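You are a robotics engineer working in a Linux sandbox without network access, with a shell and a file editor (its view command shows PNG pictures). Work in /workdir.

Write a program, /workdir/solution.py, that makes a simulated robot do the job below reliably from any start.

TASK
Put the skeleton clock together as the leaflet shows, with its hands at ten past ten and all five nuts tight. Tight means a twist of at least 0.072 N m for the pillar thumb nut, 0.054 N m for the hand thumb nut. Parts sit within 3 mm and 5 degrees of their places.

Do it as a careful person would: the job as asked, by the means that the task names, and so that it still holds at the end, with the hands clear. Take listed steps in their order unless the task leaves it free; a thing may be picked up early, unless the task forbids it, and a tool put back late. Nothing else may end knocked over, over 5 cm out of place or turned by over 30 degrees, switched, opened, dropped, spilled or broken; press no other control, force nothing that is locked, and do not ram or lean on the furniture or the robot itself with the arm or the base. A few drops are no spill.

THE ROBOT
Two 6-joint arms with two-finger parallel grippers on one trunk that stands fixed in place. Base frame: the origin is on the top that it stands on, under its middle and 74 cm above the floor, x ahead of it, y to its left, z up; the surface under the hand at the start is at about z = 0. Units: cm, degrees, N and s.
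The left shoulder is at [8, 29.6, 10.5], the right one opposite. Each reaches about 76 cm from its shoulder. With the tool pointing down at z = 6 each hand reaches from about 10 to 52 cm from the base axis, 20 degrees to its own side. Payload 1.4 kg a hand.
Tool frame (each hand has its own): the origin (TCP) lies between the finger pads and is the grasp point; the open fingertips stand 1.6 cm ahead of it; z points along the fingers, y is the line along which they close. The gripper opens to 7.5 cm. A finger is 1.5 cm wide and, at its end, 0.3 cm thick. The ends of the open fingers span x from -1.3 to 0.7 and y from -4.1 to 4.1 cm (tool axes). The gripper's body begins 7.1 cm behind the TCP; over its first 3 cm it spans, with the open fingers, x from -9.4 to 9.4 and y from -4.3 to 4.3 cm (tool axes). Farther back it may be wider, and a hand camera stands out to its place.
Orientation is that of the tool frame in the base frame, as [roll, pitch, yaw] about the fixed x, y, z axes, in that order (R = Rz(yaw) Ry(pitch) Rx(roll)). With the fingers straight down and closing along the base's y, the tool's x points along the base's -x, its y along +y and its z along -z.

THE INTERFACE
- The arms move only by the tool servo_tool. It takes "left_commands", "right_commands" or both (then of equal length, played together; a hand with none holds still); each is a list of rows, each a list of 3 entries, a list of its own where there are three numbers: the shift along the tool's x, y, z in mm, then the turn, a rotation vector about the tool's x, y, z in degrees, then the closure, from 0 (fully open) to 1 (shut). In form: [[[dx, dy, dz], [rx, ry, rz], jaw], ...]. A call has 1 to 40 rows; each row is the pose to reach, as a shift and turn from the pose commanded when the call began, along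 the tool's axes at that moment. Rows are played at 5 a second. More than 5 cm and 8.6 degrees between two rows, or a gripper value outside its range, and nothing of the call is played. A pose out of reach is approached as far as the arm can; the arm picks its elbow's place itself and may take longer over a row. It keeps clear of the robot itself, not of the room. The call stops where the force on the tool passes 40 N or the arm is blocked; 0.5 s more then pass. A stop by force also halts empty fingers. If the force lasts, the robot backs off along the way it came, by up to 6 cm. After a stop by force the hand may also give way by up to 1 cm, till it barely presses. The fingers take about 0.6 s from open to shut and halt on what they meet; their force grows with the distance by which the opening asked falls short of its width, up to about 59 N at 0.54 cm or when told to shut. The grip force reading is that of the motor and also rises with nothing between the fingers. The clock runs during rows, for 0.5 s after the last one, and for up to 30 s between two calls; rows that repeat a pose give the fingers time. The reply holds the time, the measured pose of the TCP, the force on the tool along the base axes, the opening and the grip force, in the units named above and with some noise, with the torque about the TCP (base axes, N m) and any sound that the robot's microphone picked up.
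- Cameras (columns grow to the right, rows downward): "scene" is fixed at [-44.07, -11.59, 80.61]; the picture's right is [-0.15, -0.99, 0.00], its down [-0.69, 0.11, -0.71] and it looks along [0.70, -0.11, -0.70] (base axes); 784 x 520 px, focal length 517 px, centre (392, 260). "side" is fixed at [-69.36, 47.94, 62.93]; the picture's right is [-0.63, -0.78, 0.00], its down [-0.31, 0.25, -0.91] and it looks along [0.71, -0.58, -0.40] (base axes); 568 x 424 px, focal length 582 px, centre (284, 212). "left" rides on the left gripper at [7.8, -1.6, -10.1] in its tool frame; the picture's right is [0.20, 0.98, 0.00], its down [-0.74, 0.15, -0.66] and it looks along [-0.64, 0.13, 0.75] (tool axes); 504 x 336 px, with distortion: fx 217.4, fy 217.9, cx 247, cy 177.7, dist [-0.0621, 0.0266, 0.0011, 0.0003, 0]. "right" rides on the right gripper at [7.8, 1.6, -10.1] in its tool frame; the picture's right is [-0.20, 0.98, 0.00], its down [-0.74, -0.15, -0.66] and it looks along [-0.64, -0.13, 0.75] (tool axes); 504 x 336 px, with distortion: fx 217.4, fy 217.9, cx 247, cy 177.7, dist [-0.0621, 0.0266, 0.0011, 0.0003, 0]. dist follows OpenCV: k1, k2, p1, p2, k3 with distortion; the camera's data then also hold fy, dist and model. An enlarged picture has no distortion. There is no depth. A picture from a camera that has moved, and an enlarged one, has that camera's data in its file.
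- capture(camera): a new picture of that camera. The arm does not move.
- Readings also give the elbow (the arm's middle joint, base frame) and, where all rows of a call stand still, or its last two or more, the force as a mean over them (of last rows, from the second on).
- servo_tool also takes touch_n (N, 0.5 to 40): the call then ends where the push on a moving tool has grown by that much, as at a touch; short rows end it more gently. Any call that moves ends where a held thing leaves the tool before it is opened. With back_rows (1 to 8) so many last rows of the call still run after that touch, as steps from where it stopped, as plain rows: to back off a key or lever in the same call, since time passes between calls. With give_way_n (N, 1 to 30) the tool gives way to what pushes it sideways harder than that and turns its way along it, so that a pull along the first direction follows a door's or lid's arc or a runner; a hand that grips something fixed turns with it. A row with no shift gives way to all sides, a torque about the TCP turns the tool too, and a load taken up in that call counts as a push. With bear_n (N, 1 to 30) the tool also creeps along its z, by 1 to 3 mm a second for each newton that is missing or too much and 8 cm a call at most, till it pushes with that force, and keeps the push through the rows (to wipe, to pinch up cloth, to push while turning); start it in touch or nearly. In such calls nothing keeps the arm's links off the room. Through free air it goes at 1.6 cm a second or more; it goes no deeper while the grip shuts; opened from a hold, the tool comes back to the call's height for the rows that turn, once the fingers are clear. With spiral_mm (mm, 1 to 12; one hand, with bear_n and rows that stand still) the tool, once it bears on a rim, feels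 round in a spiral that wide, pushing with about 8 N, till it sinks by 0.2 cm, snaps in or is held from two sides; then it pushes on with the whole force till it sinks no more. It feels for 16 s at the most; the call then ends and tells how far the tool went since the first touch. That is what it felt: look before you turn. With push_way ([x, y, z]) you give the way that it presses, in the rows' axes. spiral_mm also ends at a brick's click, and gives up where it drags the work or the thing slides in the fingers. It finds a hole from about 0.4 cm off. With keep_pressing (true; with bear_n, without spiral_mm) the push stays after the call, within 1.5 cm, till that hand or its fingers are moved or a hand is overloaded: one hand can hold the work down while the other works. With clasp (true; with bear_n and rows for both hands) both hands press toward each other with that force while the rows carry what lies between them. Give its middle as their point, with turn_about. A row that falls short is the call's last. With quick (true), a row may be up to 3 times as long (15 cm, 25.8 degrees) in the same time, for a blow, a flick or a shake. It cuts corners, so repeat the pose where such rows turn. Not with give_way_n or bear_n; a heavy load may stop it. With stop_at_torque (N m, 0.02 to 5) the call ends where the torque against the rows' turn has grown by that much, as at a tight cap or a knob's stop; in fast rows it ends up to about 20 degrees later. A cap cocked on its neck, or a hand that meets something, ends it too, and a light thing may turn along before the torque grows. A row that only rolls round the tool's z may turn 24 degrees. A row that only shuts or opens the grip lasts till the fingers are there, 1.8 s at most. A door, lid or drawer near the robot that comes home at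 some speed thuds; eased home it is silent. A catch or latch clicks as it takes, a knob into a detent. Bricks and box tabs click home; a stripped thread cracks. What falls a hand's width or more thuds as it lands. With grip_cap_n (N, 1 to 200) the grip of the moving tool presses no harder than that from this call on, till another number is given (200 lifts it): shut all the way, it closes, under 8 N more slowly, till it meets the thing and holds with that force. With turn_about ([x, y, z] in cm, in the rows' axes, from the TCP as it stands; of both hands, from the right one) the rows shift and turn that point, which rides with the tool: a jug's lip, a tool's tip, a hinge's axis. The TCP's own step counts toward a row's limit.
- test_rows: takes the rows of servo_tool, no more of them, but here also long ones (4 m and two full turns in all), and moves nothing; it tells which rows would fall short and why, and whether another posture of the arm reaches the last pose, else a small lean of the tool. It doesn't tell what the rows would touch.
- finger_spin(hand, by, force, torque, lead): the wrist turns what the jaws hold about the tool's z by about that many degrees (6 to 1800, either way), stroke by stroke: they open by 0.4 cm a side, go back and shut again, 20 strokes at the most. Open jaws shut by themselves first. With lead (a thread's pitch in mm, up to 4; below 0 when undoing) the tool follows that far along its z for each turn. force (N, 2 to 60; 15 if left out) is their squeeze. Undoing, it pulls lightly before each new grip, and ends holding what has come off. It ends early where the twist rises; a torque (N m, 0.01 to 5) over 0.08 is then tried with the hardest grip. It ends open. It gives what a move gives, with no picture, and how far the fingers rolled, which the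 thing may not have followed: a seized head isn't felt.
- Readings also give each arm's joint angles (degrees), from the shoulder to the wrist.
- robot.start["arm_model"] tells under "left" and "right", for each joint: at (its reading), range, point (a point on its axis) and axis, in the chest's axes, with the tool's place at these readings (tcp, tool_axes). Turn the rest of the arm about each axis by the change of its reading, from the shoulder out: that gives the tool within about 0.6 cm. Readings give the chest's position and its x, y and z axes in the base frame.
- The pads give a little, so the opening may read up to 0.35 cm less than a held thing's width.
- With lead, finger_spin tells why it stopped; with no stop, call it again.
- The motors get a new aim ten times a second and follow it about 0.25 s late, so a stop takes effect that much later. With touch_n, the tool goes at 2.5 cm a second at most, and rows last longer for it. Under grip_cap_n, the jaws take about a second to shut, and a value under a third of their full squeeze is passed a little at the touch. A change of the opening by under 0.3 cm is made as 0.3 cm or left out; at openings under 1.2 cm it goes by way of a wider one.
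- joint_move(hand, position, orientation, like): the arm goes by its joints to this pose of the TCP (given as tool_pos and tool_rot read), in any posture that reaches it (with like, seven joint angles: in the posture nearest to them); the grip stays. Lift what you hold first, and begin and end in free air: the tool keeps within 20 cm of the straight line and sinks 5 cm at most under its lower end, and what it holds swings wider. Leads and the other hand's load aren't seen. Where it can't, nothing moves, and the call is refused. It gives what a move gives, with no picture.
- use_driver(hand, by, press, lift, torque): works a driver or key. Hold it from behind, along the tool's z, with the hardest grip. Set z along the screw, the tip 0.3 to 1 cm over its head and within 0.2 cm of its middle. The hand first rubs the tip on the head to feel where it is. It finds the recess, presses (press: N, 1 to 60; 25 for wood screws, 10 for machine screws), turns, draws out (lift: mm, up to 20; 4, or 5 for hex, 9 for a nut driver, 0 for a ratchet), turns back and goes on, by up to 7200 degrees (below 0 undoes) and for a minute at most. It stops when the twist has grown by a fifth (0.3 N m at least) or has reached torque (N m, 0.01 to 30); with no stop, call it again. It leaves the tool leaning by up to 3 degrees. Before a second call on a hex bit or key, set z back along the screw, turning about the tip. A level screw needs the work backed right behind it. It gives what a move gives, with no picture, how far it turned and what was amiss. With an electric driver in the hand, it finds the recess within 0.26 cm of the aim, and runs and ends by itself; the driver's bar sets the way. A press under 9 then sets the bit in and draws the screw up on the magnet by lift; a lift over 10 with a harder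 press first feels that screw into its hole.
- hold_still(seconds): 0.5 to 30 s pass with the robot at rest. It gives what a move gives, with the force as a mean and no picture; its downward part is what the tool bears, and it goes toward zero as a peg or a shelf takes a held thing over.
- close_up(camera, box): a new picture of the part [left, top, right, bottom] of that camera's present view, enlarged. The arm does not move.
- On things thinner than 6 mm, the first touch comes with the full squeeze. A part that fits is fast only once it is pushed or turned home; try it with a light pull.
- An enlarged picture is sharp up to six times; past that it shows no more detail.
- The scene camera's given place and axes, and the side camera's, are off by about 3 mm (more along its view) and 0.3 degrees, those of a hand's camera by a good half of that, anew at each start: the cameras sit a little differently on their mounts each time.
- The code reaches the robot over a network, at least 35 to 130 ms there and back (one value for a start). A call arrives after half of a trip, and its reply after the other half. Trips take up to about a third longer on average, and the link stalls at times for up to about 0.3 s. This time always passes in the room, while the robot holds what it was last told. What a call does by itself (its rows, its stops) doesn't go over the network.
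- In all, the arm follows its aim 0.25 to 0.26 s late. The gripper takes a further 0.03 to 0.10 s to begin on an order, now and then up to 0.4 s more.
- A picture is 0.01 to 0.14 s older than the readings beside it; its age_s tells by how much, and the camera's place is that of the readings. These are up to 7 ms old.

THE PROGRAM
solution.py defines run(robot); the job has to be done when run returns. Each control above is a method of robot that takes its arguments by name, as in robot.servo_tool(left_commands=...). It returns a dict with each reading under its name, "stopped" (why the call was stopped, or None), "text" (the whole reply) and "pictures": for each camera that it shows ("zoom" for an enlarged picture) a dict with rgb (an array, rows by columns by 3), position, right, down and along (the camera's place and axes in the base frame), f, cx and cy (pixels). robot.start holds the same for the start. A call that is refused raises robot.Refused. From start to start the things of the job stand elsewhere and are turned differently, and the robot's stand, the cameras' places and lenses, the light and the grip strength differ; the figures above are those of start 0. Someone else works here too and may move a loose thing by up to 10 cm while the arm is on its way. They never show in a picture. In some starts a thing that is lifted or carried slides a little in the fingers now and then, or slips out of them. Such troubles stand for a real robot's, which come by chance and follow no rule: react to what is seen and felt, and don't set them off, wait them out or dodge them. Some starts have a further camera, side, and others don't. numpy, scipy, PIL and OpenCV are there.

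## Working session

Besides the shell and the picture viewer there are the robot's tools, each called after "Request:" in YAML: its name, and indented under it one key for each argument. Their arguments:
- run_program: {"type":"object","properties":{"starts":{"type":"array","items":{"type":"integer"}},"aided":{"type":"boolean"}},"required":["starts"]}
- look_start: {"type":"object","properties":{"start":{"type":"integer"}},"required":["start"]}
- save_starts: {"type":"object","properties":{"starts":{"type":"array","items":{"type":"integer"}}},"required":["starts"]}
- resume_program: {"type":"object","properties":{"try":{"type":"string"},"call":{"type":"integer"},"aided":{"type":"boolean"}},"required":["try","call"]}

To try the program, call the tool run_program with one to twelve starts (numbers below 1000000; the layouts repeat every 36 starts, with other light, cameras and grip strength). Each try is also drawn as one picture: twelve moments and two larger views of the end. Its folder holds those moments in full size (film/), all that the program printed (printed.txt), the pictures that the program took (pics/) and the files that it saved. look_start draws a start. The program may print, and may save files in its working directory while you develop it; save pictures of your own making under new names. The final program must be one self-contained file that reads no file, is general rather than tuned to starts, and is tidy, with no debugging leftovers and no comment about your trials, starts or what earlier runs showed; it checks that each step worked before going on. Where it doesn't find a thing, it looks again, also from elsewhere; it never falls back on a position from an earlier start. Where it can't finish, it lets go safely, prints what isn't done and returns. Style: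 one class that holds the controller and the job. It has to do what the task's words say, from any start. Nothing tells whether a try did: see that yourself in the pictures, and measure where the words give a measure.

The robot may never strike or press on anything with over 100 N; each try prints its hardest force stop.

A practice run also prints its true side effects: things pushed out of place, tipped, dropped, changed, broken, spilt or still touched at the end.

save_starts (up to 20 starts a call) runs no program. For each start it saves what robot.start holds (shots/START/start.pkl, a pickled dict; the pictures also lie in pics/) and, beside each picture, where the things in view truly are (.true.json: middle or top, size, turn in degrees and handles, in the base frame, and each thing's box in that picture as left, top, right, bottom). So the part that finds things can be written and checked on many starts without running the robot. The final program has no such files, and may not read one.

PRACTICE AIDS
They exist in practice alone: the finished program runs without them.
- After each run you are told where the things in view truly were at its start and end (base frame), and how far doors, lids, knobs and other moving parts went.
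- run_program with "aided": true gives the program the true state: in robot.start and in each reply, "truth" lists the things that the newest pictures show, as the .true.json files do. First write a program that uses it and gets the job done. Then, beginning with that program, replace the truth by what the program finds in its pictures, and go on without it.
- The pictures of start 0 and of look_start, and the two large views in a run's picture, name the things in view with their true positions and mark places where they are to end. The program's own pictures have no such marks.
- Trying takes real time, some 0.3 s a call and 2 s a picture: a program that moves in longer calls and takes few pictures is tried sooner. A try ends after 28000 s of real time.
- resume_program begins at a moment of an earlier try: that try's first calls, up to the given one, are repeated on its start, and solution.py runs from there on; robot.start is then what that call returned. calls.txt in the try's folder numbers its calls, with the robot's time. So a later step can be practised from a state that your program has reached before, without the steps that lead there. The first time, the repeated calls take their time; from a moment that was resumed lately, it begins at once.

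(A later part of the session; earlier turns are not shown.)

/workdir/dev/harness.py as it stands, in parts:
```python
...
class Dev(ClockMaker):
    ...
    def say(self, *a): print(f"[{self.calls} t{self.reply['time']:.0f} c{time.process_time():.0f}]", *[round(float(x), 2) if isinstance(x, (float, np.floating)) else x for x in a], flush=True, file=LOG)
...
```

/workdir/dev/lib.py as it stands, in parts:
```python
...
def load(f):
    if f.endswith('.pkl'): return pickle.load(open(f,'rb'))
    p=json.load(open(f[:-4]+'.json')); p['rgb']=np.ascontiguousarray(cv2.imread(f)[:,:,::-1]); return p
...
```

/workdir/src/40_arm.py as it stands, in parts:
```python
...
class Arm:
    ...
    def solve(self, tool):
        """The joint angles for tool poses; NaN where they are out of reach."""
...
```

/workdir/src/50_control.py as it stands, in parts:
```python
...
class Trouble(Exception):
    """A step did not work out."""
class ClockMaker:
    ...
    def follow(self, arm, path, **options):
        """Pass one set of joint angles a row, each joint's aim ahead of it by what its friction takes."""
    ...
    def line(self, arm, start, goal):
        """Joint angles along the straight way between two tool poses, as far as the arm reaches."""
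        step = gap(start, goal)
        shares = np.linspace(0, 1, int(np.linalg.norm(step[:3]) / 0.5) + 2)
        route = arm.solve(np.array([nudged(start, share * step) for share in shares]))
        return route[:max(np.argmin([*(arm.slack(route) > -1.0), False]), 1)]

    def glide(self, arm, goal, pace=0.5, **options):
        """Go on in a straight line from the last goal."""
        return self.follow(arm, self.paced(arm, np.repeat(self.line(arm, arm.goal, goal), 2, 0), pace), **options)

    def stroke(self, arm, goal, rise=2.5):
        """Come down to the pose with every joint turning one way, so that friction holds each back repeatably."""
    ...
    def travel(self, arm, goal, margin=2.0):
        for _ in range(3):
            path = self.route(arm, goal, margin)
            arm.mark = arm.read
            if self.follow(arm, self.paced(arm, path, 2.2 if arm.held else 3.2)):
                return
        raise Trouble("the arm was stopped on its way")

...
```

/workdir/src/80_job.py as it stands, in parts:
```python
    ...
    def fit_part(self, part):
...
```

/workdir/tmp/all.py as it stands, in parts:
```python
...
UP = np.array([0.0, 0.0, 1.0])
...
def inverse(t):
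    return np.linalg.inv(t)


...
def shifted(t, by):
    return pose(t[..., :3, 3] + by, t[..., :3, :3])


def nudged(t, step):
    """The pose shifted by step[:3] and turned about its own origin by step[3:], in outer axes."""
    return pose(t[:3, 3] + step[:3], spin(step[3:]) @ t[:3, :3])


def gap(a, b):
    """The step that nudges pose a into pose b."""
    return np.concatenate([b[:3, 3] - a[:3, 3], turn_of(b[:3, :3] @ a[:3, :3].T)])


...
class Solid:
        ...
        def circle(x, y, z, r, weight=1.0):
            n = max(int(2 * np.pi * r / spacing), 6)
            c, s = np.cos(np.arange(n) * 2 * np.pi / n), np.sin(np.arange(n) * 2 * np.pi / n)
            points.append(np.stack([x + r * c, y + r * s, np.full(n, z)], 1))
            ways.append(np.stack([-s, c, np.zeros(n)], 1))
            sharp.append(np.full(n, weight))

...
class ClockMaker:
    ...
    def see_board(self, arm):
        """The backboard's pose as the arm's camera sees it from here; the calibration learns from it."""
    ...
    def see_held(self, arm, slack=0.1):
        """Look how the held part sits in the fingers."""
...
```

```bash
cd /workdir; cat src/70_plan.py src/80_job.py; cat dev/harness.py dev/p1.py dev/p2.py dev/mk.sh dev/lib.py
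```

```text
    # ------------------------------------------------------------ choosing grasps

    def holds(self, part):
        """Tool poses in the part's frame, by kind of hold and yaw, with a cost for each; NaN where the part is in the way."""
        sides = [-4.6, 4.6] if part.solid is DIAL else [0.0]
        pitch, side = (a.reshape(-1, 1) for a in np.meshgrid(PITCHES, sides))
        across = 0.06 + 0.3 * np.clip(pitch / 0.5, -1, 1)
        height = part.low + 0.12 + np.abs((np.where(pitch > 0, 0.66, -0.54) - across) * np.sin(pitch))
        tools = pose(height[..., None] * UP, rz(YAWS) @ ry(-pitch) @ FLIP) @ pose(np.stack([-across, side, 0 * side - TIP], -1))
        balls = gripper_balls(part.width + 0.5, (0, 0))
        room = part.solid.distance(carry(tools, balls[:, :3]).reshape(-1, 3)).reshape(*tools.shape[:2], -1) - balls[:, 3]
        cost = ((pitch - 0.25) / 0.6) ** 2 + np.where(room.min(2) > 0.0, 0, np.inf)
        return tools, cost, pitch[:, 0]

    def rate(self, arm, tools, rises, width, skip=None):
        """A cost for coming down to each tool pose past these heights; without `skip`, by reach alone."""
        joints = arm.solve(np.stack([shifted(tools, UP * rise) for rise in rises]))
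        slack, low = arm.slack(joints).min(0), np.nan_to_num(joints[0])
        cost = (low[..., 4] / 0.9) ** 2 + (low[..., 5] / 1.6) ** 2 + np.maximum(-low[..., 2] - 0.5, 0) * 2 + 2 / np.maximum(slack, 1)
        good = slack > 1.0
        if skip is not None and good.any():
            room = self.clearance(arm, joints[:, good].reshape(-1, 6), width, -0.9, skip).reshape(len(rises), -1).min(0)
            centres, radii = arm.balls(joints[0, good], width)
            touches = (centres[..., 2] - 1.2 * radii).min(1) < 0
            cost[good] += np.where((room > 0.15) & ~touches, 0.5 / np.maximum(room, 0.1), np.inf)
        return np.where(good, cost, np.inf)

    def plan(self, part):
        """The next move for the part: arm, hold at the pick, and its pose at the seat or at a place to regrasp it."""
        tools, cost, pitch = self.holds(part)
        wide, narrow = part.width + 2.0, part.width + 0.9
        seat = self.board.at @ part.seat
        rises = [0.2, *np.linspace(1.5, part.gates[0] + 1.6, 3)]
        picks = [self.rate(arm, part.at @ tools, [0, 2, 4.5], wide, [part]) + cost for arm in self.arms]
        seats = [self.rate(arm, seat @ tools, rises, narrow, [part]) + cost for arm in self.arms]
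        if part.twist:
            seats = [np.where(pitch[:, None] == 0, np.max([np.roll(s, k, 1) for k in (-2, -1, 0, 1, 2)], 0), np.inf) for s in seats]

        def join(first, second):
            """Costs by turn of the part between two places, with the best kind of hold and yaw for each."""
            totals = np.array([first + np.roll(second, -turn, 1) for turn in range(len(YAWS))]).reshape(len(YAWS), -1)
            return totals.min(1), totals.argmin(1)

        def best(arm, totals, choices, turn, at):
            return arm, tools.reshape(-1, 4, 4)[choices[turn]], at @ pose(axes=rz(YAWS[turn]))

        options = []
        for arm, pick, put in zip(self.arms, picks, seats):
            totals, choices = join(pick, put)
            turn = 0 if part.keyed else totals.argmin()
            options.append((totals[turn], *best(arm, totals, choices, turn, seat), True))
        direct = min(options, key=lambda o: o[0])
        if direct[0] < 9:
            return direct[1:]

        def via(spot, skip):
            at, found = pose(spot), []
            there = [self.rate(arm, at @ tools, [0, 2, 4.5], wide, skip) + cost for arm in self.arms]
            onward = np.min([join(put, again)[0] for put, again in zip(seats, there)], 0)
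            onward = np.minimum(onward if part.keyed else onward.min(), 40 + np.linalg.norm(spot - seat[:3, 3]) / 2)
            for arm, pick, put in zip(self.arms, picks, there):
                totals, choices = join(pick, put)
                turn = (totals + onward).argmin()
                found.append(((totals + onward)[turn] + 2, *best(arm, totals, choices, turn, at), False))
            return min(found, key=lambda o: o[0])

        spots = sorted(self.free_spots(part), key=lambda spot: via(spot, None)[0])
        chosen = min([direct] + [via(spot, [part]) for spot in spots[:8]], key=lambda o: o[0])
        if not np.isfinite(chosen[0]):
            raise Trouble(f"the {part.name} cannot be reached")
        return chosen[1:]

    def free_spots(self, part):
        """Places on the table with room for the part and the fingers."""
        grid = np.array([(x, y, 0.0) for x in np.arange(12, 58, 3.0) for y in np.arange(-51, 52, 3.0)])
        grid = grid[np.linalg.norm(grid - self.board.at[:3, 3], axis=1) < 48]
        room = (grid @ self.walls[:, :3].T + self.walls[:, 3]).min(1, initial=99) - 8
        for body, at in self.bodies([part, *self.arms]) + [(ARM_BASE, pose(arm.base * [1, 1, 0])) for arm in self.arms]:
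            room = np.minimum(room, body.distance(carry(inverse(at), grid + UP * 0.5)))
        room = np.minimum(room, carry(inverse(self.leaflet.at), grid)[:, 1] + 62)
        room -= np.linalg.norm(part.solid.corners[:, :2], axis=1).max()
        spots = []
        for i in np.argsort(-np.minimum(room, 5) + 0.01 * np.linalg.norm(grid - self.board.at[:3, 3], axis=1)):
            if room[i] > 1.5 and all(np.linalg.norm(grid[i] - spot) > 5 for spot in spots):
                spots.append(grid[i])
        return spots

    # ------------------------------------------------------------ handling a part

    def pick(self, arm, part, hold):
        arm.opening = part.width + 2.0
        self.travel(arm, self.line(arm, part.at @ hold, shifted(part.at @ hold, UP * 6))[-1])
        if not self.see_part(arm, part):
            raise Trouble(f"the {part.name} is not where it was")
        for rise in (1.0, 0, 0, 0):
            self.stroke(arm, shifted(part.at @ hold, UP * rise), 2.5 - rise / 2)
            if not self.see_part(arm, part):
                raise Trouble(f"the {part.name} is not where it was")
            miss = gap(arm.tool, part.at @ hold)[:3]
            self.say("pick miss", miss)
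            if rise == 0 and np.hypot(*miss[:2]) < 0.15 and abs(miss[2]) < 0.1:
                break
        grasp, pinch = inverse(arm.tool) @ part.at, inverse(hold)
        self.set_jaws(arm, 0.0, grip_cap_n=35)
        self.say("width", arm.width, self.reply[arm.name + "_finger_force"])
        if not -0.45 < arm.width - part.width < 0.3:
            raise Trouble(f"the fingers did not get the {part.name}")
        grasp[:3, :3] = swing(grasp[:3, 2], unit(grasp[:3, 2] * [1, 0, 1])) @ grasp[:3, :3]
        grasp[1, 3] = pinch[1, 3]
        arm.held, arm.grasp = part, grasp
        self.glide(arm, shifted(arm.goal, UP * 4), 0.8)
        self.see_held(arm)

    def let_go(self, arm, rise):
        part, arm.held = arm.held, None
        part.spread = loose(0.15, 0.1, 1.0, 2.0 * part.keyed)
        self.set_jaws(arm, part.width + 0.9)
        self.glide(arm, shifted(arm.goal, UP * rise), 0.8)

    def set_down(self, arm, at):
        """Stand the held part on the table."""
        part = arm.held
        self.travel(arm, self.line(arm, at @ inverse(arm.grasp), shifted(at @ inverse(arm.grasp), UP * 4))[-1])
        self.see_held(arm)
        self.stroke(arm, shifted(at, UP * 0.6) @ inverse(arm.grasp))
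        self.stroke(arm, shifted(at, UP * -0.25) @ inverse(arm.grasp))
        self.say("set down", part.at[:3, 3] - at[:3, 3])
        self.let_go(arm, 5)
        if not self.see_part(arm, part):
            raise Trouble(f"the {part.name} is not where it was set down")

    def thread(self, arm, turn):
        """Put the held part over its pin and bring it down to its seat; `turn` is its pose there on the board."""
        part, board = arm.held, self.board.at

        def tool(height):
            return board @ shifted(turn, UP * height) @ inverse(arm.grasp)

        def look():
            nonlocal board
            board = self.see_board(arm)
            self.see_held(arm, 0.05)
            off = gap(turn, inverse(board) @ part.at)
            self.say("off", off * [1, 1, 1, 57, 57, 57], self.reply[arm.name + "_ft_force"])
            return off

        gate = part.gates[0]
        self.travel(arm, self.line(arm, tool(gate), tool(gate + 3))[-1])
        look()
        for attempt in range(8):
            self.stroke(arm, tool(gate + 0.35))
            off = look()
            if np.hypot(*off[:2]) > 0.08 + 0.01 * attempt:
                continue
            self.glide(arm, shifted(arm.goal, -UP * min(1.0, gate + 0.45)), 0.3)
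            off = look()
            if off[2] < gate - (0.15 if part.twist else 0.3):
                break
        else:
            raise Trouble(f"the {part.name} does not go onto its pin")
        if part.twist:
            return off * 0
        for gate in part.gates[1:]:
            self.glide(arm, tool(gate + 0.3), 0.5)
            off = look()
        self.glide(arm, tool(-0.15), 0.5)
        off = look()
        return off

    def fit_part(self, part):
        for _ in range(4):
            arm, hold, at, final = self.plan(part)
            self.say("plan", part.name, arm.name, final, at[:3, 3], lean(hold @ pose(axes=FLIP)), np.degrees(arm.solve(part.at @ hold)), np.degrees(arm.solve(at @ hold)))
            self.park(self.arms[1 - self.arms.index(arm)])
            self.pick(arm, part, hold)
            if not final:
                self.set_down(arm, at)
                continue
            off = self.thread(arm, inverse(self.board.at) @ at)
            if part.twist:
                self.screw(arm, part)
            self.let_go(arm, max(part.gates[0] - part.low + 1.5, 3))
            part.seated, part.at = True, self.board.at @ nudged(inverse(self.board.at) @ at, off * [0, 0, 1, 0, 0, 0])
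            return

    def roll(self, arm, tool, first, last, pace):
        """Roll the upright tool about its own axis between two turns from that pose."""
        route = arm.solve(tool @ pose(axes=rz(np.linspace(first, last, 24))))
        arm.mark = arm.read
        if not self.follow(arm, self.paced(arm, [arm.joints, *route[1:]], pace)):
            raise Trouble("the arm was stopped while it turned a nut")

    def twist(self, arm):
        """The torque against a roll, beyond friction: by the wrist's lag and by the reading, whichever is less."""
        lag = np.degrees(arm.read - arm.aim)[5]
        return min(0.115 * (lag - 0.65), self.reply[arm.name + "_moment"][2] - 0.02)

    def screw(self, arm, nut):
        """Run the nut down with a light grip that slips when it is home, then tighten it by feel."""
        arm.held, turns = None, np.radians(np.arange(-230, 231, 5))
        yaw = heading(arm.goal @ pose(axes=FLIP))

        def tool(board):
            return pose(carry(board @ nut.seat, UP * (0.35 + TIP)), rz(yaw) @ FLIP)

        joints = arm.solve(tool(self.board.at) @ pose(axes=rz(turns)))
        free = (arm.slack(joints) > 2) & (np.abs(joints[:, 5] - arm.joints[5] + turns) < 1.5)
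        free[free] = self.clearance(arm, joints[free], nut.width + 1.4, skip=[nut]) > 0.1
        now = len(turns) // 2
        first, last = turns[now + 1 - np.argmin([*free[now::-1], False])], turns[now - 1 + np.argmin([*free[now:], False])]
        self.say("span", np.degrees([first, last]))
        if last - first < 0.6:
            raise Trouble(f"no room to turn the {nut.name}")
        self.set_jaws(arm, 0.0, grip_cap_n=12)
        self.roll(arm, arm.goal, 0, last, 2.5)
        left = 2 * np.pi * 1.2
        for _ in range(int(np.radians(3600) / (last - first))):
            self.set_jaws(arm, nut.width + 1.4)
            self.roll(arm, tool(self.board.at), last, first, 3.8)
            board = self.see_board(arm)
            height = self.see_seated(arm, nut, board, 0.3)[2]
            if left < 0:
                self.roll(arm, tool(board), first, first + 0.1, 2.0)
                self.set_jaws(arm, 0.0, grip_cap_n=35)
                steps = np.arange(first + 0.1, min(last, first + 1.2), np.radians(4))
                for a, b in zip(steps, steps[1:]):
                    self.roll(arm, tool(board), a, b, 2.0)
                    self.say("twist", self.twist(arm), np.degrees(arm.read - arm.aim)[5], self.reply[arm.name + "_moment"][2])
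                    if self.twist(arm) > 1.4 * nut.twist + 0.02:
                        arm.held = nut
                        return
                self.set_jaws(arm, nut.width + 1.4)
                self.roll(arm, tool(board), b, first, 3.8)
            self.set_jaws(arm, 0.0, grip_cap_n=8)
            self.roll(arm, tool(board), first, last, 3.5)
            self.say("stroke", height, self.twist(arm))
            left -= (last - first) * (height < 0.1)
        raise Trouble(f"the {nut.name} does not get tight")

    def see_seated(self, arm, part, board, height=0.0):
        """How far the part on its pin is from its seat, in the board's axes."""
        view = self.snap(arm, carry(board @ part.seat, part.solid.corners), [part], 0.8)
        seen, _, found = self.find(view, part.solid, shifted(board @ part.seat, UP * height), loose(0.03, 0.16, 0.5, 3 * part.keyed))
        self.note("seated", view, part.solid, seen, found, gap(board @ part.seat, seen))
        return gap(part.seat, inverse(board) @ seen)

import pickle, os, time, traceback
np.set_printoptions(precision=2, suppress=True, linewidth=200)
NAMES = {'barrel':'mainspring barrel','large wheel':'large clock wheel','copper wheel':'copper clock wheel','anchor':'clock anchor','escape wheel':'escape wheel','front plate':'clock front plate','minute wheel':'minute wheel','cannon pinion':'cannon pinion','hour wheel':'hour wheel','dial':'clock dial','hour hand':'hour hand','minute hand':'minute hand','hand nut':'hand thumb nut'}
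LOG = open('log.txt', 'w') if os.path.basename(os.getcwd()) != 'workdir' else None
def guard(f):
    def run(robot):
        try: f(robot); print('done')
        except Exception as e:
            traceback.print_exc(file=LOG); LOG.flush(); print('FAILED', repr(e), [l.name + ':' + str(l.lineno) for l in traceback.extract_tb(e.__traceback__)[-3:]])
    return run
class Dev(ClockMaker):
    calls = 0; shots = 0
    def call(self, control, **a):
        self.calls += 1
        r = super().call(control, **a)
        if control == 'close_up': self.shots += 1
        elif r['stopped'] or 'short' in r['text'] or control not in ('servo_tool', 'joint_move') or 'sound' in r['text'] or 'click' in r['text']: print('   !!', self.calls, control, r['stopped'], '|', ' '.join(l for l in r['text'].split('\n') if not l.startswith(('left_', 'right_', 'chest')))[:600], file=LOG)
        return r
    def say(self, *a): print(f"[{self.calls} t{self.reply['time']:.0f} c{time.process_time():.0f}]", *[round(float(x), 2) if isinstance(x, (float, np.floating)) else x for x in a], flush=True, file=LOG)
    def note(self, name, view, solid, at, found, step):
        self.say('  see', name, found, step * [1, 1, 1, 57, 57, 57])
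        k = 1.5; im = cv2.resize(view.rgb, None, fx=k, fy=k, interpolation=cv2.INTER_CUBIC)
        for (u, v) in (visible_edges(view, solid, at)[1] + .5) * k - .5: cv2.circle(im, (int(u * 16), int(v * 16)), 12, (255, 0, 255), -1, cv2.LINE_AA, 4)
        os.makedirs('o', exist_ok=True); cv2.imwrite(f'o/{self.calls:04d}.jpg', im[:, :, ::-1])
        pickle.dump(dict(name=name, shot=self.shots, frame=view.frame, told=view.told, at=at, found=found, joints=[a.joints for a in self.arms], reads=[a.read for a in self.arms], widths=[a.width for a in self.arms], truth=self.reply.get('truth'), f=view.f, centre=view.centre, png=cv2.imencode('.png', view.rgb)[1]), open(f'o/{self.calls:04d}.pkl', 'wb'))
    def keep(self):
        d = {k: v for k, v in self.__dict__.items() if not callable(v) and k not in ('robot', 'reply', 'lenses', 'arms', 'things', 'parts', 'board', 'leaflet', 'peg_board')}
        d['T'] = [{k: v for k, v in t.__dict__.items() if k in ('at', 'spread', 'seated')} for t in self.things]
        d['A'] = [{**a.__dict__, 'held': a.held and self.things.index(a.held)} for a in self.arms]
        d['start'] = self.start
        pickle.dump(d, open(f'state_{self.calls}.pkl', 'wb')); self.say('KEEP', self.calls)
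    @classmethod
    def resume(cls, robot, f):
        d = pickle.load(open(f, 'rb')); fake = type('R', (), dict(start=d['start']))
        c = cls(fake); c.robot, c.reply = robot, robot.start
        for t, s in zip(c.things, d.pop('T')): t.__dict__.update(s)
        for a, s in zip(c.arms, d.pop('A')): a.__dict__.update(s); a.held = a.held and c.things[a.held]
        c.__dict__.update(d); return c
    def __init__(self, robot):
        super().__init__(robot); self.start = robot.start
    def cheat(self):
        th = list(self.start['truth']); allth = pickle.load(open('/workdir/tmp/allth.pkl', 'rb'))
        s = min(allth, key=lambda k: sum(np.linalg.norm(np.subtract(t['centre'], [u['centre'] for u in allth[k] if u['name'] == t['name']] or [[99] * 3]), axis=1).min() for t in th))
        th = list(allth[s]); self.leaflet.at = pickle.load(open('/workdir/tmp/leaf.pkl', 'rb'))[s]
        if LOG:
            for u in (60, 230, 400):
                for v in (110, 270):
                    for t in self.call('close_up', camera='scene', box=[u, v, u + 260, v + 172]).get('truth', []):
                        if 'nut' in t['name'] and not any(o['name'] == t['name'] and o['centre'] == t['centre'] for o in th): th.append(t)
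        def tp(t, mid=(0, 0)):
            R = rz(np.radians(t['yaw'])); return pose(np.array([*t['centre'][:2], t['foot_top_z'][0]]) - R @ [*mid, 0], R)
        self.board.at = tp([t for t in th if t['name'] == 'clock backboard'][0])
        for p in self.parts:
            m = [t for t in th if t['name'] == NAMES.get(p.name, 'pillar thumb nut')]
            if m:
                th.remove(m[0]); p.at = tp(m[0], {'anchor': (.55, 0), 'hour hand': (0, 1.45), 'minute hand': (0, 2.35)}.get(p.name, (0, 0))); p.spread = loose(.3, .1, .5, 3 * p.keyed)
        L = self.leaflet.at; self.walls = np.array([[*-L[:3, 1], L[:3, 1] @ L[:3, 3] + 11]])
        self.say('layout', s, 'missing', [p.name for p in self.parts if p.at is None])
@guard
def run(robot):
    c=Dev(robot); c.cheat()
    for a in c.arms: c.take_aim(a)
    for a in c.arms: c.park(a,3)
    for a in c.arms:
        c.calibrate(a); c.say('offset',np.degrees(a.offset),a.shift*[1,1,1,57,57,57]); c.park(a)
    for p in c.parts[:6]:
        c.keep(); c.fit_part(p)
    c.keep()
    part=c.parts[7]; k=min(c.parts[6:9],key=lambda p:np.linalg.norm(p.at[:2,3]-[40,-10])); part.at,k.at=k.at,part.at
    arm,hold,at,final=c.plan(part); c.say(arm.name,final); c.park(c.arms[1-c.arms.index(arm)]); c.pick(arm,part,hold)
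    turn=inverse(c.board.at)@at; board=c.board.at
    def tool(h): return board@shifted(turn,UP*h)@inverse(arm.grasp)
    def look():
        nonlocal board
        board=c.see_board(arm); c.see_held(arm,.05); off=gap(turn,inverse(board)@part.at); c.say('off',off*[1,1,1,57,57,57],c.reply[arm.name+'_ft_force'],np.degrees(arm.read)); return off
    g=part.gates[0]; c.travel(arm,c.line(arm,tool(g),tool(g+3))[-1]); look()
    for i in range(5):
        c.stroke(arm,tool(g+.35))
        if np.hypot(*look()[:2])<.07: break
    c.glide(arm,shifted(arm.goal,-UP*1.0),.3); look(); c.keep()
    for i in range(3):
        c.call('finger_spin',hand=arm.name,by=360,force=10,lead=1.0,torque=.08); c.say(c.reply['text'][:900])
        v=c.snap(arm,carry(board@turn,part.solid.corners),[part],1.5); s=c.find(v,part.solid,board@shifted(turn,UP*.4),loose(.1,.4,2,0)); c.note('nut',v,part.solid,s[0],s[2],gap(board@turn,s[0]))
@guard
def run(robot):
    c=Dev.resume(robot,'/workdir/runs/019_start4/state_207.pkl')
    lg=c.let_go
    def let_go(arm,rise):
        p=arm.held; on=np.linalg.norm((p.at-c.board.at)[:2,3])<5
        if on:
            c.glide(arm,shifted(arm.goal,-UP*.5)); b=c.see_board(arm); c.see_held(arm,.1); c.say('pressed',gap(p.seat,inverse(b)@p.at)[:3],c.reply[arm.name+'_ft_force'])
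            c.glide(arm,shifted(arm.goal,UP*.4))
        lg(arm,rise)
        if on: c.see_seated(arm,p,c.see_board(arm))
    c.let_go=let_go
    for p in c.parts[10:16]:
        c.keep(); c.fit_part(p)
#!/bin/bash
cd /workdir; cat src/*.py dev/harness.py "$@" > solution.py; python3 -m py_compile solution.py
import glob,pickle,sys,json,time
_src=''.join(open(_f).read() for _f in sorted(glob.glob('/workdir/src/*.py'))); open('/workdir/tmp/all.py','w').write(_src); exec(compile(_src,'/workdir/tmp/all.py','exec'))
sys.path.insert(0,'/workdir/dev'); from view import sheet
np.set_printoptions(precision=3,suppress=True,linewidth=170)
def load(f):
    if f.endswith('.pkl'): return pickle.load(open(f,'rb'))
    p=json.load(open(f[:-4]+'.json')); p['rgb']=np.ascontiguousarray(cv2.imread(f)[:,:,::-1]); return p
def draw(view,items,k=2,gain=1.0,crop=False):
    im=cv2.resize(np.clip(view.rgb*float(gain),0,255).astype(np.uint8),None,fx=k,fy=k,interpolation=cv2.INTER_CUBIC); al=[]
    for solid,at,*col in items:
        _,px,n,sh=visible_edges(view,solid,at,most=3000); al.append(px)
        for (u,v),s in zip((px+.5)*k-.5,sh): cv2.circle(im,(int(u*16),int(v*16)),12,col[0] if col else ((255,0,255) if s==1 else (0,255,255)),-1,cv2.LINE_AA,4)
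    if crop and len(np.vstack(al)):
        al=np.vstack(al)*k; a=np.maximum(al.min(0)-25,0).astype(int); b=(al.max(0)+25).astype(int); im=im[a[1]:b[1],a[0]:b[0]]
    return im
def save(im,f='/workdir/tmp/a.png'): cv2.imwrite(f,im[:,:,::-1])
def refine_dims(build,params,obs,free,iters=4,spread=None):
    """obs: list of [view,pose,cov]; bundle adjustment of named params."""
    for it in range(iters):
        S=build(params); H=np.eye(len(free))/0.2**2; g=np.zeros(len(free)); sc=[]
        Ss=[build({**params,k:params[k]+1e-4}) for k in free]
        for o in obs:
            view,at,cov=o[:3]
            at,_,s=fit([view],S,at,cov,reach=3/view.scale(at[:3,3]),mean=o[3] if len(o)>3 else None); o[1]=at; sc.append(s)
            eye=carry(inverse(at),view.frame[:3,3]); sp=max(3.0/view.scale(carry(at,S.middle)),S.radius/80)
            allp=S.outline(eye,sp)[0]; pts,px,n,sh=visible_edges(view,S,at,most=10000)
            from scipy.spatial import cKDTree
            idx=cKDTree(allp).query(pts)[1]
            pl,cl=edge_peaks(view,px,n,8); sig=np.where(sh<1,max(.05*view.scale(at[:3,3]),1),2.0 if it<iters/2 else 1.0)
            lk=cl*np.exp(-.5*(pl/sig[:,None])**2); w=lk.sum(1); e=(lk*pl).sum(1)/(w+1e-9); w=sh*w/(w+.25)/sig**2
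            Jp=[]
            for S2 in Ss:
                p2=S2.outline(eye,sp)[0]
                Jp.append(((view.project(carry(at,p2[idx]))-px)*n).sum(1)/1e-4 if len(p2)==len(allp) else np.zeros(len(px)))
            Jp=np.array(Jp).T
            Jx=np.array([((view.project(carry(nudged(at,np.eye(6)[i]*1e-4),pts))-px)*n).sum(1)/1e-4 for i in range(6)]).T
            Hxx=Jx.T@(Jx*w[:,None])+np.linalg.inv(cov); Hxp=Jx.T@(Jp*w[:,None]); K=np.linalg.solve(Hxx,Hxp)
            gx=Jx.T@(w*e)+(np.linalg.inv(cov)@gap(at,o[3]) if len(o)>3 else 0)
            H+=Jp.T@(Jp*w[:,None])-Hxp.T@K; g+=Jp.T@(w*e)-K.T@gx
        d=np.linalg.solve(H,g)
        for k,x in zip(free,d): params[k]+=x
        print('it',it,'score',np.mean(sc).round(3),'max step',np.abs(d).max().round(3))
    sd=np.sqrt(np.diag(np.linalg.inv(H)))
    print(', '.join(f'{k}={params[k]:.3f}'+(f'(±{s:.2f})' if s>.015 else '') for k,s in zip(free,sd)))
    return params
def tpose(t,mid=(0,0)):
    R=rz(np.radians(t['yaw'])); return pose(np.array([*t['centre'][:2],t['foot_top_z'][0]])-R@[*mid,0],R)
def obs_of(name):
    out=[]
    for d in sorted(glob.glob('/workdir/runs/010_*')):
        for i,t in enumerate(pickle.load(open(d+'/truth.pkl','rb'))):
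            if t['name']==name and t['tilt']<2:
                for c in('scene','side'):
                    try: out.append((View(load(f'{d}/{i:02d}_{c}.pkl')),t,d[-7:]+c))
                    except FileNotFoundError: pass
    return out
def rectify(v,T,half,z,k):
    a=np.arange(-half,half,1/k); X,Y=np.meshgrid(a,-a); px=v.project(carry(T,np.stack([X,Y,X*0+z],-1))).astype(np.float32)
    im=cv2.remap(v.rgb,px,None,cv2.INTER_CUBIC).copy()
    for g in range(-int(half),int(half)+1):
        for h in range(-int(half),int(half)+1): cv2.circle(im,(int((g+half)*k),int((half-h)*k)),2,(255,0,255) if g and h else (0,0,255),-1)
    return im
```

```bash
cd /workdir; ls runs | tail -30; cat runs/024_start4/log.txt | tail -80; ls start0/pics
```

```text
007_start0
007_start1
007_start2
007_start3
008_start29
009_start29
010_start0
010_start12
010_start20
010_start24
010_start3
010_start33
010_start5
010_start7
011_start29
011_start4
012_start29
013_start29
014_start29
015_start29
015_start4
016_start29
017_start29
018_start29
019_start4
020_start4
021_start4
022_start4
023_start4
024_start4
[231 t348 c2]   see board 0.68 [ 0.08  0.05  0.   -0.03 -0.02  0.08]
[232 t348 c2]   see held 0.53 [-0.   -0.   -0.01  0.13  0.03 -0.02]
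[232 t348 c2] off [ 0.04  0.06  1.53 -0.1   0.06  0.19] [1.3, -3.4, 1.0]
[234 t350 c2]   see board 0.63 [ 0.05  0.    0.01 -0.03 -0.05  0.31]
[235 t350 c2]   see held 0.54 [-0.   -0.02 -0.01 -0.19 -0.15  0.05]
[235 t350 c2] off [-0.05  0.01  0.58 -0.07  0.02  0.08] [1.2, -1.7, 1.6]
[237 t352 c3]   see board 0.64 [ 0.05  0.06  0.02 -0.03 -0.13 -0.16]
[238 t352 c3]   see held 0.56 [ 0.   -0.    0.   -0.09 -0.2   0.06]
[238 t352 c3] off [0.   0.04 0.03 0.07 0.05 0.72] [-0.1, 0.0, 4.5]
[240 t354 c3]   see board 0.67 [ 0.04  0.03  0.02 -0.02 -0.18 -0.13]
[241 t354 c3]   see held 0.55 [ 0.    0.02  0.02  0.27  0.14 -0.05]
[241 t354 c3] pressed [-0.01  0.04  0.04] [-0.1, -0.9, 9.4]
[245 t359 c3]   see board 0.7 [-0.01  0.11  0.08 -0.01  0.17 -0.13]
[246 t359 c3]   see seated 0.65 [ 0.03  0.    0.03 -0.15 -0.07 -0.  ]
[246 t359 c3] KEEP 246
[246 t359 c3] plan cannon pinion left True [23.34  0.74  8.28] 16.0 [  0.86  24.71   4.88 -45.6    0.04   0.14] [-59.37   9.15   6.16 -31.28   0.97   3.64]
[248 t364 c4]   see cannon pinion 0.78 [ 1.33 -0.42 -0.14  0.8   0.1  -0.21]
[250 t368 c4]   see cannon pinion 0.81 [ 0.07 -0.08 -0.15  0.08  0.18 -0.12]
[250 t368 c4] pick miss [-0.1  0.  -1.3]
[252 t371 c4]   see cannon pinion 0.77 [ 0.05 -0.01 -0.05 -0.    0.03 -0.02]
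[252 t371 c4] pick miss [ 0.05 -0.    0.02]
[253 t374 c4] width 0.78 41.4
[255 t376 c4]   see held 0.65 [ 0.06 -0.03  0.16  0.22 -0.04  0.06]
[257 t381 c4]   see board 0.72 [-0.2   0.05  0.01 -0.13  0.3  -0.42]
[258 t381 c4]   see held 0.63 [-0.01  0.    0.    0.12 -0.06  0.03]
[258 t381 c4] off [ 0.18 -0.09  7.41 -0.56 -0.06  0.47] [-0.5, -0.3, -2.2]
[260 t384 c4]   see board 0.76 [ 0.04  0.07 -0.01 -0.08  0.21  0.08]
[261 t384 c4]   see held 0.65 [-0.    0.    0.   -0.01 -0.06  0.01]
[261 t384 c4] off [-0.06 -0.24  4.64 -0.    0.23 -0.28] [1.3, -2.6, 2.8]
[263 t388 c4]   see board 0.77 [ 0.02  0.04 -0.   -0.11  0.19  0.08]
[264 t388 c5]   see held 0.64 [-0.    0.    0.   -0.02 -0.   -0.  ]
[264 t388 c5] off [ 0.06  0.01  4.73  0.01 -0.16 -0.12] [2.2, -3.1, 0.5]
[266 t390 c5]   see board 0.76 [ 0.01  0.   -0.02 -0.02  0.19  0.02]
[267 t390 c5]   see held 0.65 [-0.    0.    0.    0.01  0.01 -0.  ]
[267 t390 c5] off [-0.09 -0.07  4.33  0.19 -0.72  0.06] [0.4, -3.2, 4.3]
[269 t394 c5]   see board 0.79 [ 0.01  0.05  0.   -0.09  0.14  0.04]
[270 t394 c5]   see held 0.64 [ 0.   -0.   -0.   -0.04 -0.   -0.01]
[270 t394 c5] off [ 0.1   0.05  4.6  -0.01  0.01 -0.12] [1.4, -2.7, 1.6]
[272 t398 c5]   see board 0.77 [ 0.01 -0.01  0.01 -0.11  0.14  0.03]
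[273 t398 c5]   see held 0.64 [ 0.01 -0.   -0.01 -0.01 -0.05  0.01]
[273 t398 c5] off [-0.07 -0.03  4.69  0.05  0.15  0.17] [1.0, -1.3, 1.1]
[275 t400 c5]   see board 0.79 [ 0.01 -0.    0.01 -0.03  0.09  0.01]
[276 t400 c5]   see held 0.64 [-0.    0.    0.    0.02  0.07 -0.02]
[276 t400 c5] off [-0.07 -0.02  4.36  0.28 -0.69  0.34] [0.2, -1.9, 2.8]
[278 t404 c5]   see board 0.78 [-0.01  0.03 -0.   -0.07  0.13  0.03]
[279 t404 c5]   see held 0.63 [-0.   -0.    0.   -0.01 -0.05  0.01]
[279 t404 c5] off [ 0.01  0.05  4.71 -0.04 -0.13 -0.04] [1.5, -2.0, 2.1]
[281 t406 c5]   see board 0.76 [-0.03 -0.   -0.03  0.02  0.1  -0.01]
[282 t406 c5]   see held 0.64 [-0.    0.01  0.01  0.05  0.05 -0.  ]
[282 t406 c6] off [-0.08  0.02  4.42  0.19 -0.72  0.34] [0.2, -2.0, 3.2]
[284 t410 c6]   see board 0.78 [ 0.    0.    0.01 -0.11  0.1   0.01]
[285 t410 c6]   see held 0.64 [ 0.   -0.   -0.   -0.06 -0.07  0.01]
[285 t410 c6] off [-0.06 -0.03  4.75 -0.02  0.01 -0.03] [1.6, -2.6, 1.5]
[287 t412 c6]   see board 0.75 [-0.02 -0.02 -0.02  0.05  0.09  0.01]
[288 t412 c6]   see held 0.65 [-0.    0.    0.    0.05  0.05 -0.01]
[288 t412 c6] off [-0.16 -0.06  4.35  0.16 -0.66  0.19] [0.4, -2.8, 3.5]
[290 t416 c6]   see board 0.77 [-0.02 -0.    0.01 -0.08  0.08  0.01]
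[291 t416 c6]   see held 0.64 [ 0.   -0.    0.   -0.07 -0.05  0.  ]
[291 t416 c6] off [ 0.01 -0.    4.8   0.08 -0.06  0.09] [0.7, -3.2, 1.2]
[293 t418 c6]   see board 0.78 [-0.02 -0.01  0.   -0.    0.08 -0.01]
[294 t418 c6]   see held 0.63 [ 0.    0.   -0.    0.07  0.    0.01]
[294 t418 c6] off [-0.08 -0.04  4.36  0.39 -0.73  0.27] [0.1, -2.4, 4.9]
[296 t422 c6]   see board 0.77 [ 0.02  0.02  0.01 -0.05  0.06  0.04]
[297 t422 c6]   see held 0.63 [ 0.   -0.   -0.   -0.09 -0.02 -0.01]
[297 t422 c6] off [ 0.    0.01  4.74  0.11 -0.15  0.12] [2.0, -2.7, 1.5]
[299 t424 c6]   see board 0.77 [-0.01 -0.02 -0.   -0.03  0.06 -0.05]
[300 t424 c6]   see held 0.64 [-0.    0.    0.    0.01  0.01 -0.  ]
[300 t424 c6] off [-0.08 -0.03  4.37  0.37 -0.83  0.35] [-0.1, -2.5, 3.8]
Traceback (most recent call last):
  File "solution.py", line 1258, in run
    try: f(robot); print('done')
         ~^^^^^^^
  File "solution.py", line 1323, in run
    c.keep(); c.fit_part(p)
              ~~~~~~~~~~^^^
  File "solution.py", line 1184, in fit_part
    off = self.thread(arm, inverse(self.board.at) @ at)
  File "solution.py", line 1165, in thread
    raise Trouble(f"the {part.name} does not go onto its pin")
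<run_path>.Trouble: the cannon pinion does not go onto its pin
000_left.json
000_left.png
000_right.json
000_right.png
000_scene.json
000_scene.png
000_side.json
000_side.png
```

View /workdir/start0/pics/000_scene.png

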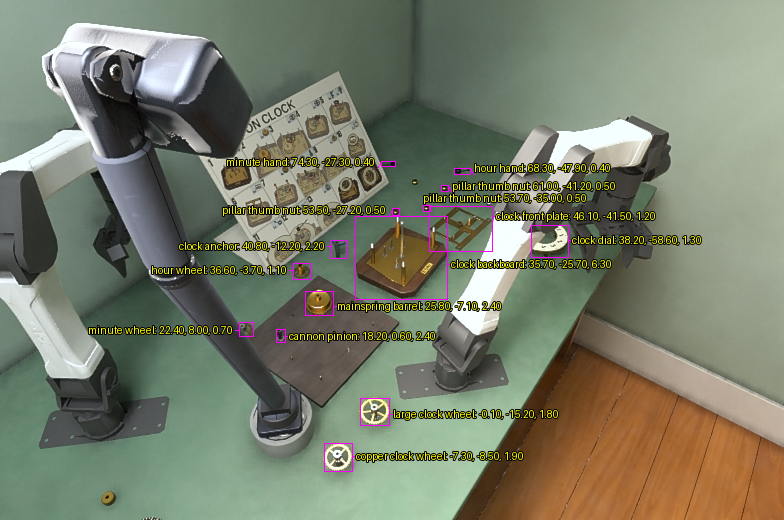

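```bash
cd /workdir; python3 - <<'E'
import pickle
a=pickle.load(open('tmp/allth.pkl','rb'))
seen={}
for s in a:
    for t in a[s]:
        if t['tilt']<1: seen.setdefault(t['name'],t)
for k,t in seen.items(): print(k,{x:t[x] for x in t if x not in('name','centre','box','yaw','tilt')})
E
python3 - <<'E'
import re
s=open('/workdir/src/80_job.py').read()
a=s.index('    def thread(self'); b=s.index('    def fit_part(self')
new='''    def circle(self, arm, reach):
        """Take the held part once round the last goal, so that it finds the pin on whose tip it rests."""
        pivot, angles = arm.goal @ arm.grasp, np.linspace(0, 2 * np.pi, 13) + self.random.uniform(0, 2 * np.pi)
        steps = [reach * np.array([np.cos(a), np.sin(a), 0, 0, 0, 0.12 * arm.held.keyed * np.sin(2 * a)]) for a in angles]
        tools = np.array([nudged(pivot, step) for step in [steps[0] / 2, *steps, steps[0] / 2, np.zeros(6)]])
        self.follow(arm, arm.solve(tools @ inverse(arm.grasp)))

    def thread(self, arm, turn):
        """Put the held part over its pin and bring it down to its seat; `turn` is its pose there on the board."""
        part, board = arm.held, self.board.at

        def tool(height):
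            return board @ shifted(turn, UP * height) @ inverse(arm.grasp)

        def look():
            nonlocal board
            board = self.see_board(arm)
            self.see_held(arm, 0.05)
            off = gap(turn, inverse(board) @ part.at)
            self.say("off", off * [1, 1, 1, 57, 57, 57], self.reply[arm.name + "_ft_force"])
            return off

        def passes(gate):
            for reach in (0, 0.1, 0.18, 0.26):
                self.glide(arm, tool(gate - 0.6), 0.3)
                if reach:
                    self.circle(arm, reach)
                if look()[2] < gate - (0.18 if part.twist else 0.28):
                    return True
            return False

        first = part.gates[0]
        self.travel(arm, self.line(arm, tool(first), tool(first + 3))[-1])
        look()
        for attempt in range(6):
            self.stroke(arm, tool(first + 0.35))
            if np.hypot(*look()[:2]) < 0.1 + 0.03 * attempt and passes(first):
                break
        else:
            raise Trouble(f"the {part.name} does not go onto its pin")
        if part.twist:
            return np.zeros(6)
        for gate in part.gates[1:]:
            self.glide(arm, tool(gate + 0.3), 0.5)
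            look()
            if not passes(gate):
                raise Trouble(f"the {part.name} does not go onto its pin")
        self.glide(arm, tool(-0.15), 0.5)
        return look()

'''
open('/workdir/src/80_job.py','w').write(s[:a]+new+s[b:])
E
sed -i "s#019_start4/state_207#024_start4/state_246#; s#c.parts\[10:16\]#c.parts[11:16]#" dev/p2.py; dev/mk.sh dev/p2.py
```

```text
clock backboard {'size': [18.0, 15.0, 12.7], 'foot_top_z': [0.0, 12.7]}
mainspring barrel {'size': [5.2, 5.2, 2.8], 'foot_top_z': [1.0, 3.8]}
large clock wheel {'size': [4.6, 4.6, 3.5], 'foot_top_z': [0.0, 3.5]}
copper clock wheel {'size': [4.0, 4.0, 3.8], 'foot_top_z': [0.0, 3.8]}
escape wheel {'size': [2.8, 2.8, 4.3], 'foot_top_z': [0.0, 4.3]}
clock anchor {'size': [2.2, 3.3, 4.3], 'foot_top_z': [0.0, 4.3]}
clock front plate {'size': [13.8, 9.8, 2.4], 'foot_top_z': [0.0, 2.4]}
cannon pinion {'size': [1.3, 1.3, 2.7], 'foot_top_z': [1.0, 3.7]}
minute wheel {'size': [3.2, 3.2, 1.3], 'foot_top_z': [0.0, 1.3]}
hour wheel {'size': [3.4, 3.4, 2.2], 'foot_top_z': [0.0, 2.2]}
clock dial {'size': [11.6, 11.6, 2.5], 'foot_top_z': [0.0, 2.5]}
hour hand {'size': [1.9, 4.8, 0.8], 'foot_top_z': [0.0, 0.8]}
minute hand {'size': [1.4, 6.1, 0.8], 'foot_top_z': [0.0, 0.8]}
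pillar thumb nut {'size': [1.6, 1.6, 0.9], 'foot_top_z': [0.0, 0.9]}
hand thumb nut {'size': [1.3, 1.3, 1.0], 'foot_top_z': [0.0, 1.0]}
leaflet {'size': [42.0, 19.3, 26.5], 'foot_top_z': [0.0, 26.5]}
```

Request:
resume_program:
  try: "024_start4"
  call: 246
  aided: true

```text
start 4: the program ran to its end; ended at 646 s after 217 calls; force stops 0; side effects: none; picture: runs/025_start4/film.png
truly, at the start (base frame, cm): clock backboard middle [22.0, 1.1, 6.3], turned -85.0 degrees; mainspring barrel middle [17.6, 23.5, 1.4], turned 2.0 degrees; large clock wheel middle [17.7, 34.1, 1.8], turned 136.0 degrees; copper clock wheel middle [22.8, 15.9, 2.9], turned -172.0 degrees; escape wheel middle [37.6, 7.9, 2.2], turned 157.0 degrees; clock anchor middle [31.4, 44.6, 2.2], turned -6.0 degrees; clock front plate middle [23.8, -19.0, 1.2], turned -105.0 degrees; cannon pinion middle [45.9, 30.6, 1.4], turned -44.0 degrees; minute wheel middle [48.1, 21.0, 0.7], turned -175.0 degrees; hour wheel middle [51.8, 36.9, 1.1], turned -134.0 degrees; clock dial middle [22.1, -37.6, 1.3], turned -99.0 degrees; hour hand middle [51.5, -23.2, 0.4], turned 25.0 degrees; minute hand middle [34.7, -39.8, 0.4], turned 111.0 degrees; pillar thumb nut middle [38.2, 1.0, 0.5], turned 172.0 degrees; pillar thumb nut middle [47.0, -1.6, 0.5], turned -151.0 degrees; pillar thumb nut middle [36.2, -29.4, 0.5], turned -34.0 degrees
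truly, at the end (base frame, cm): clock backboard middle [22.0, 1.1, 6.3], turned -85.0 degrees; mainspring barrel middle [20.9, 4.3, 4.0], turned -86.0 degrees; large clock wheel middle [22.0, 1.1, 4.4], turned 16.0 degrees; copper clock wheel middle [23.6, -1.5, 4.5], turned 149.0 degrees; escape wheel middle [25.4, 0.5, 4.8], turned 155.0 degrees; clock anchor middle [25.2, 2.6, 4.8], turned -84.0 degrees; clock front plate middle [22.0, 1.1, 8.3], turned -85.0 degrees; cannon pinion middle [22.0, 1.1, 9.7], turned -100.0 degrees; minute wheel middle [20.8, -1.0, 9.0], turned 101.0 degrees; hour wheel middle [22.0, 1.1, 9.8], turned 110.0 degrees; clock dial middle [21.9, 1.1, 8.7], turned -85.0 degrees; hour hand middle [22.8, 2.4, 10.5], turned -31.0 degrees; minute hand middle [23.3, -0.9, 11.2], turned -147.0 degrees; pillar thumb nut middle [38.2, 1.0, 0.5], turned 172.0 degrees; pillar thumb nut middle [47.0, -1.6, 0.5], turned -151.0 degrees; pillar thumb nut middle [36.2, -29.4, 0.5], turned -34.0 degrees
done
```

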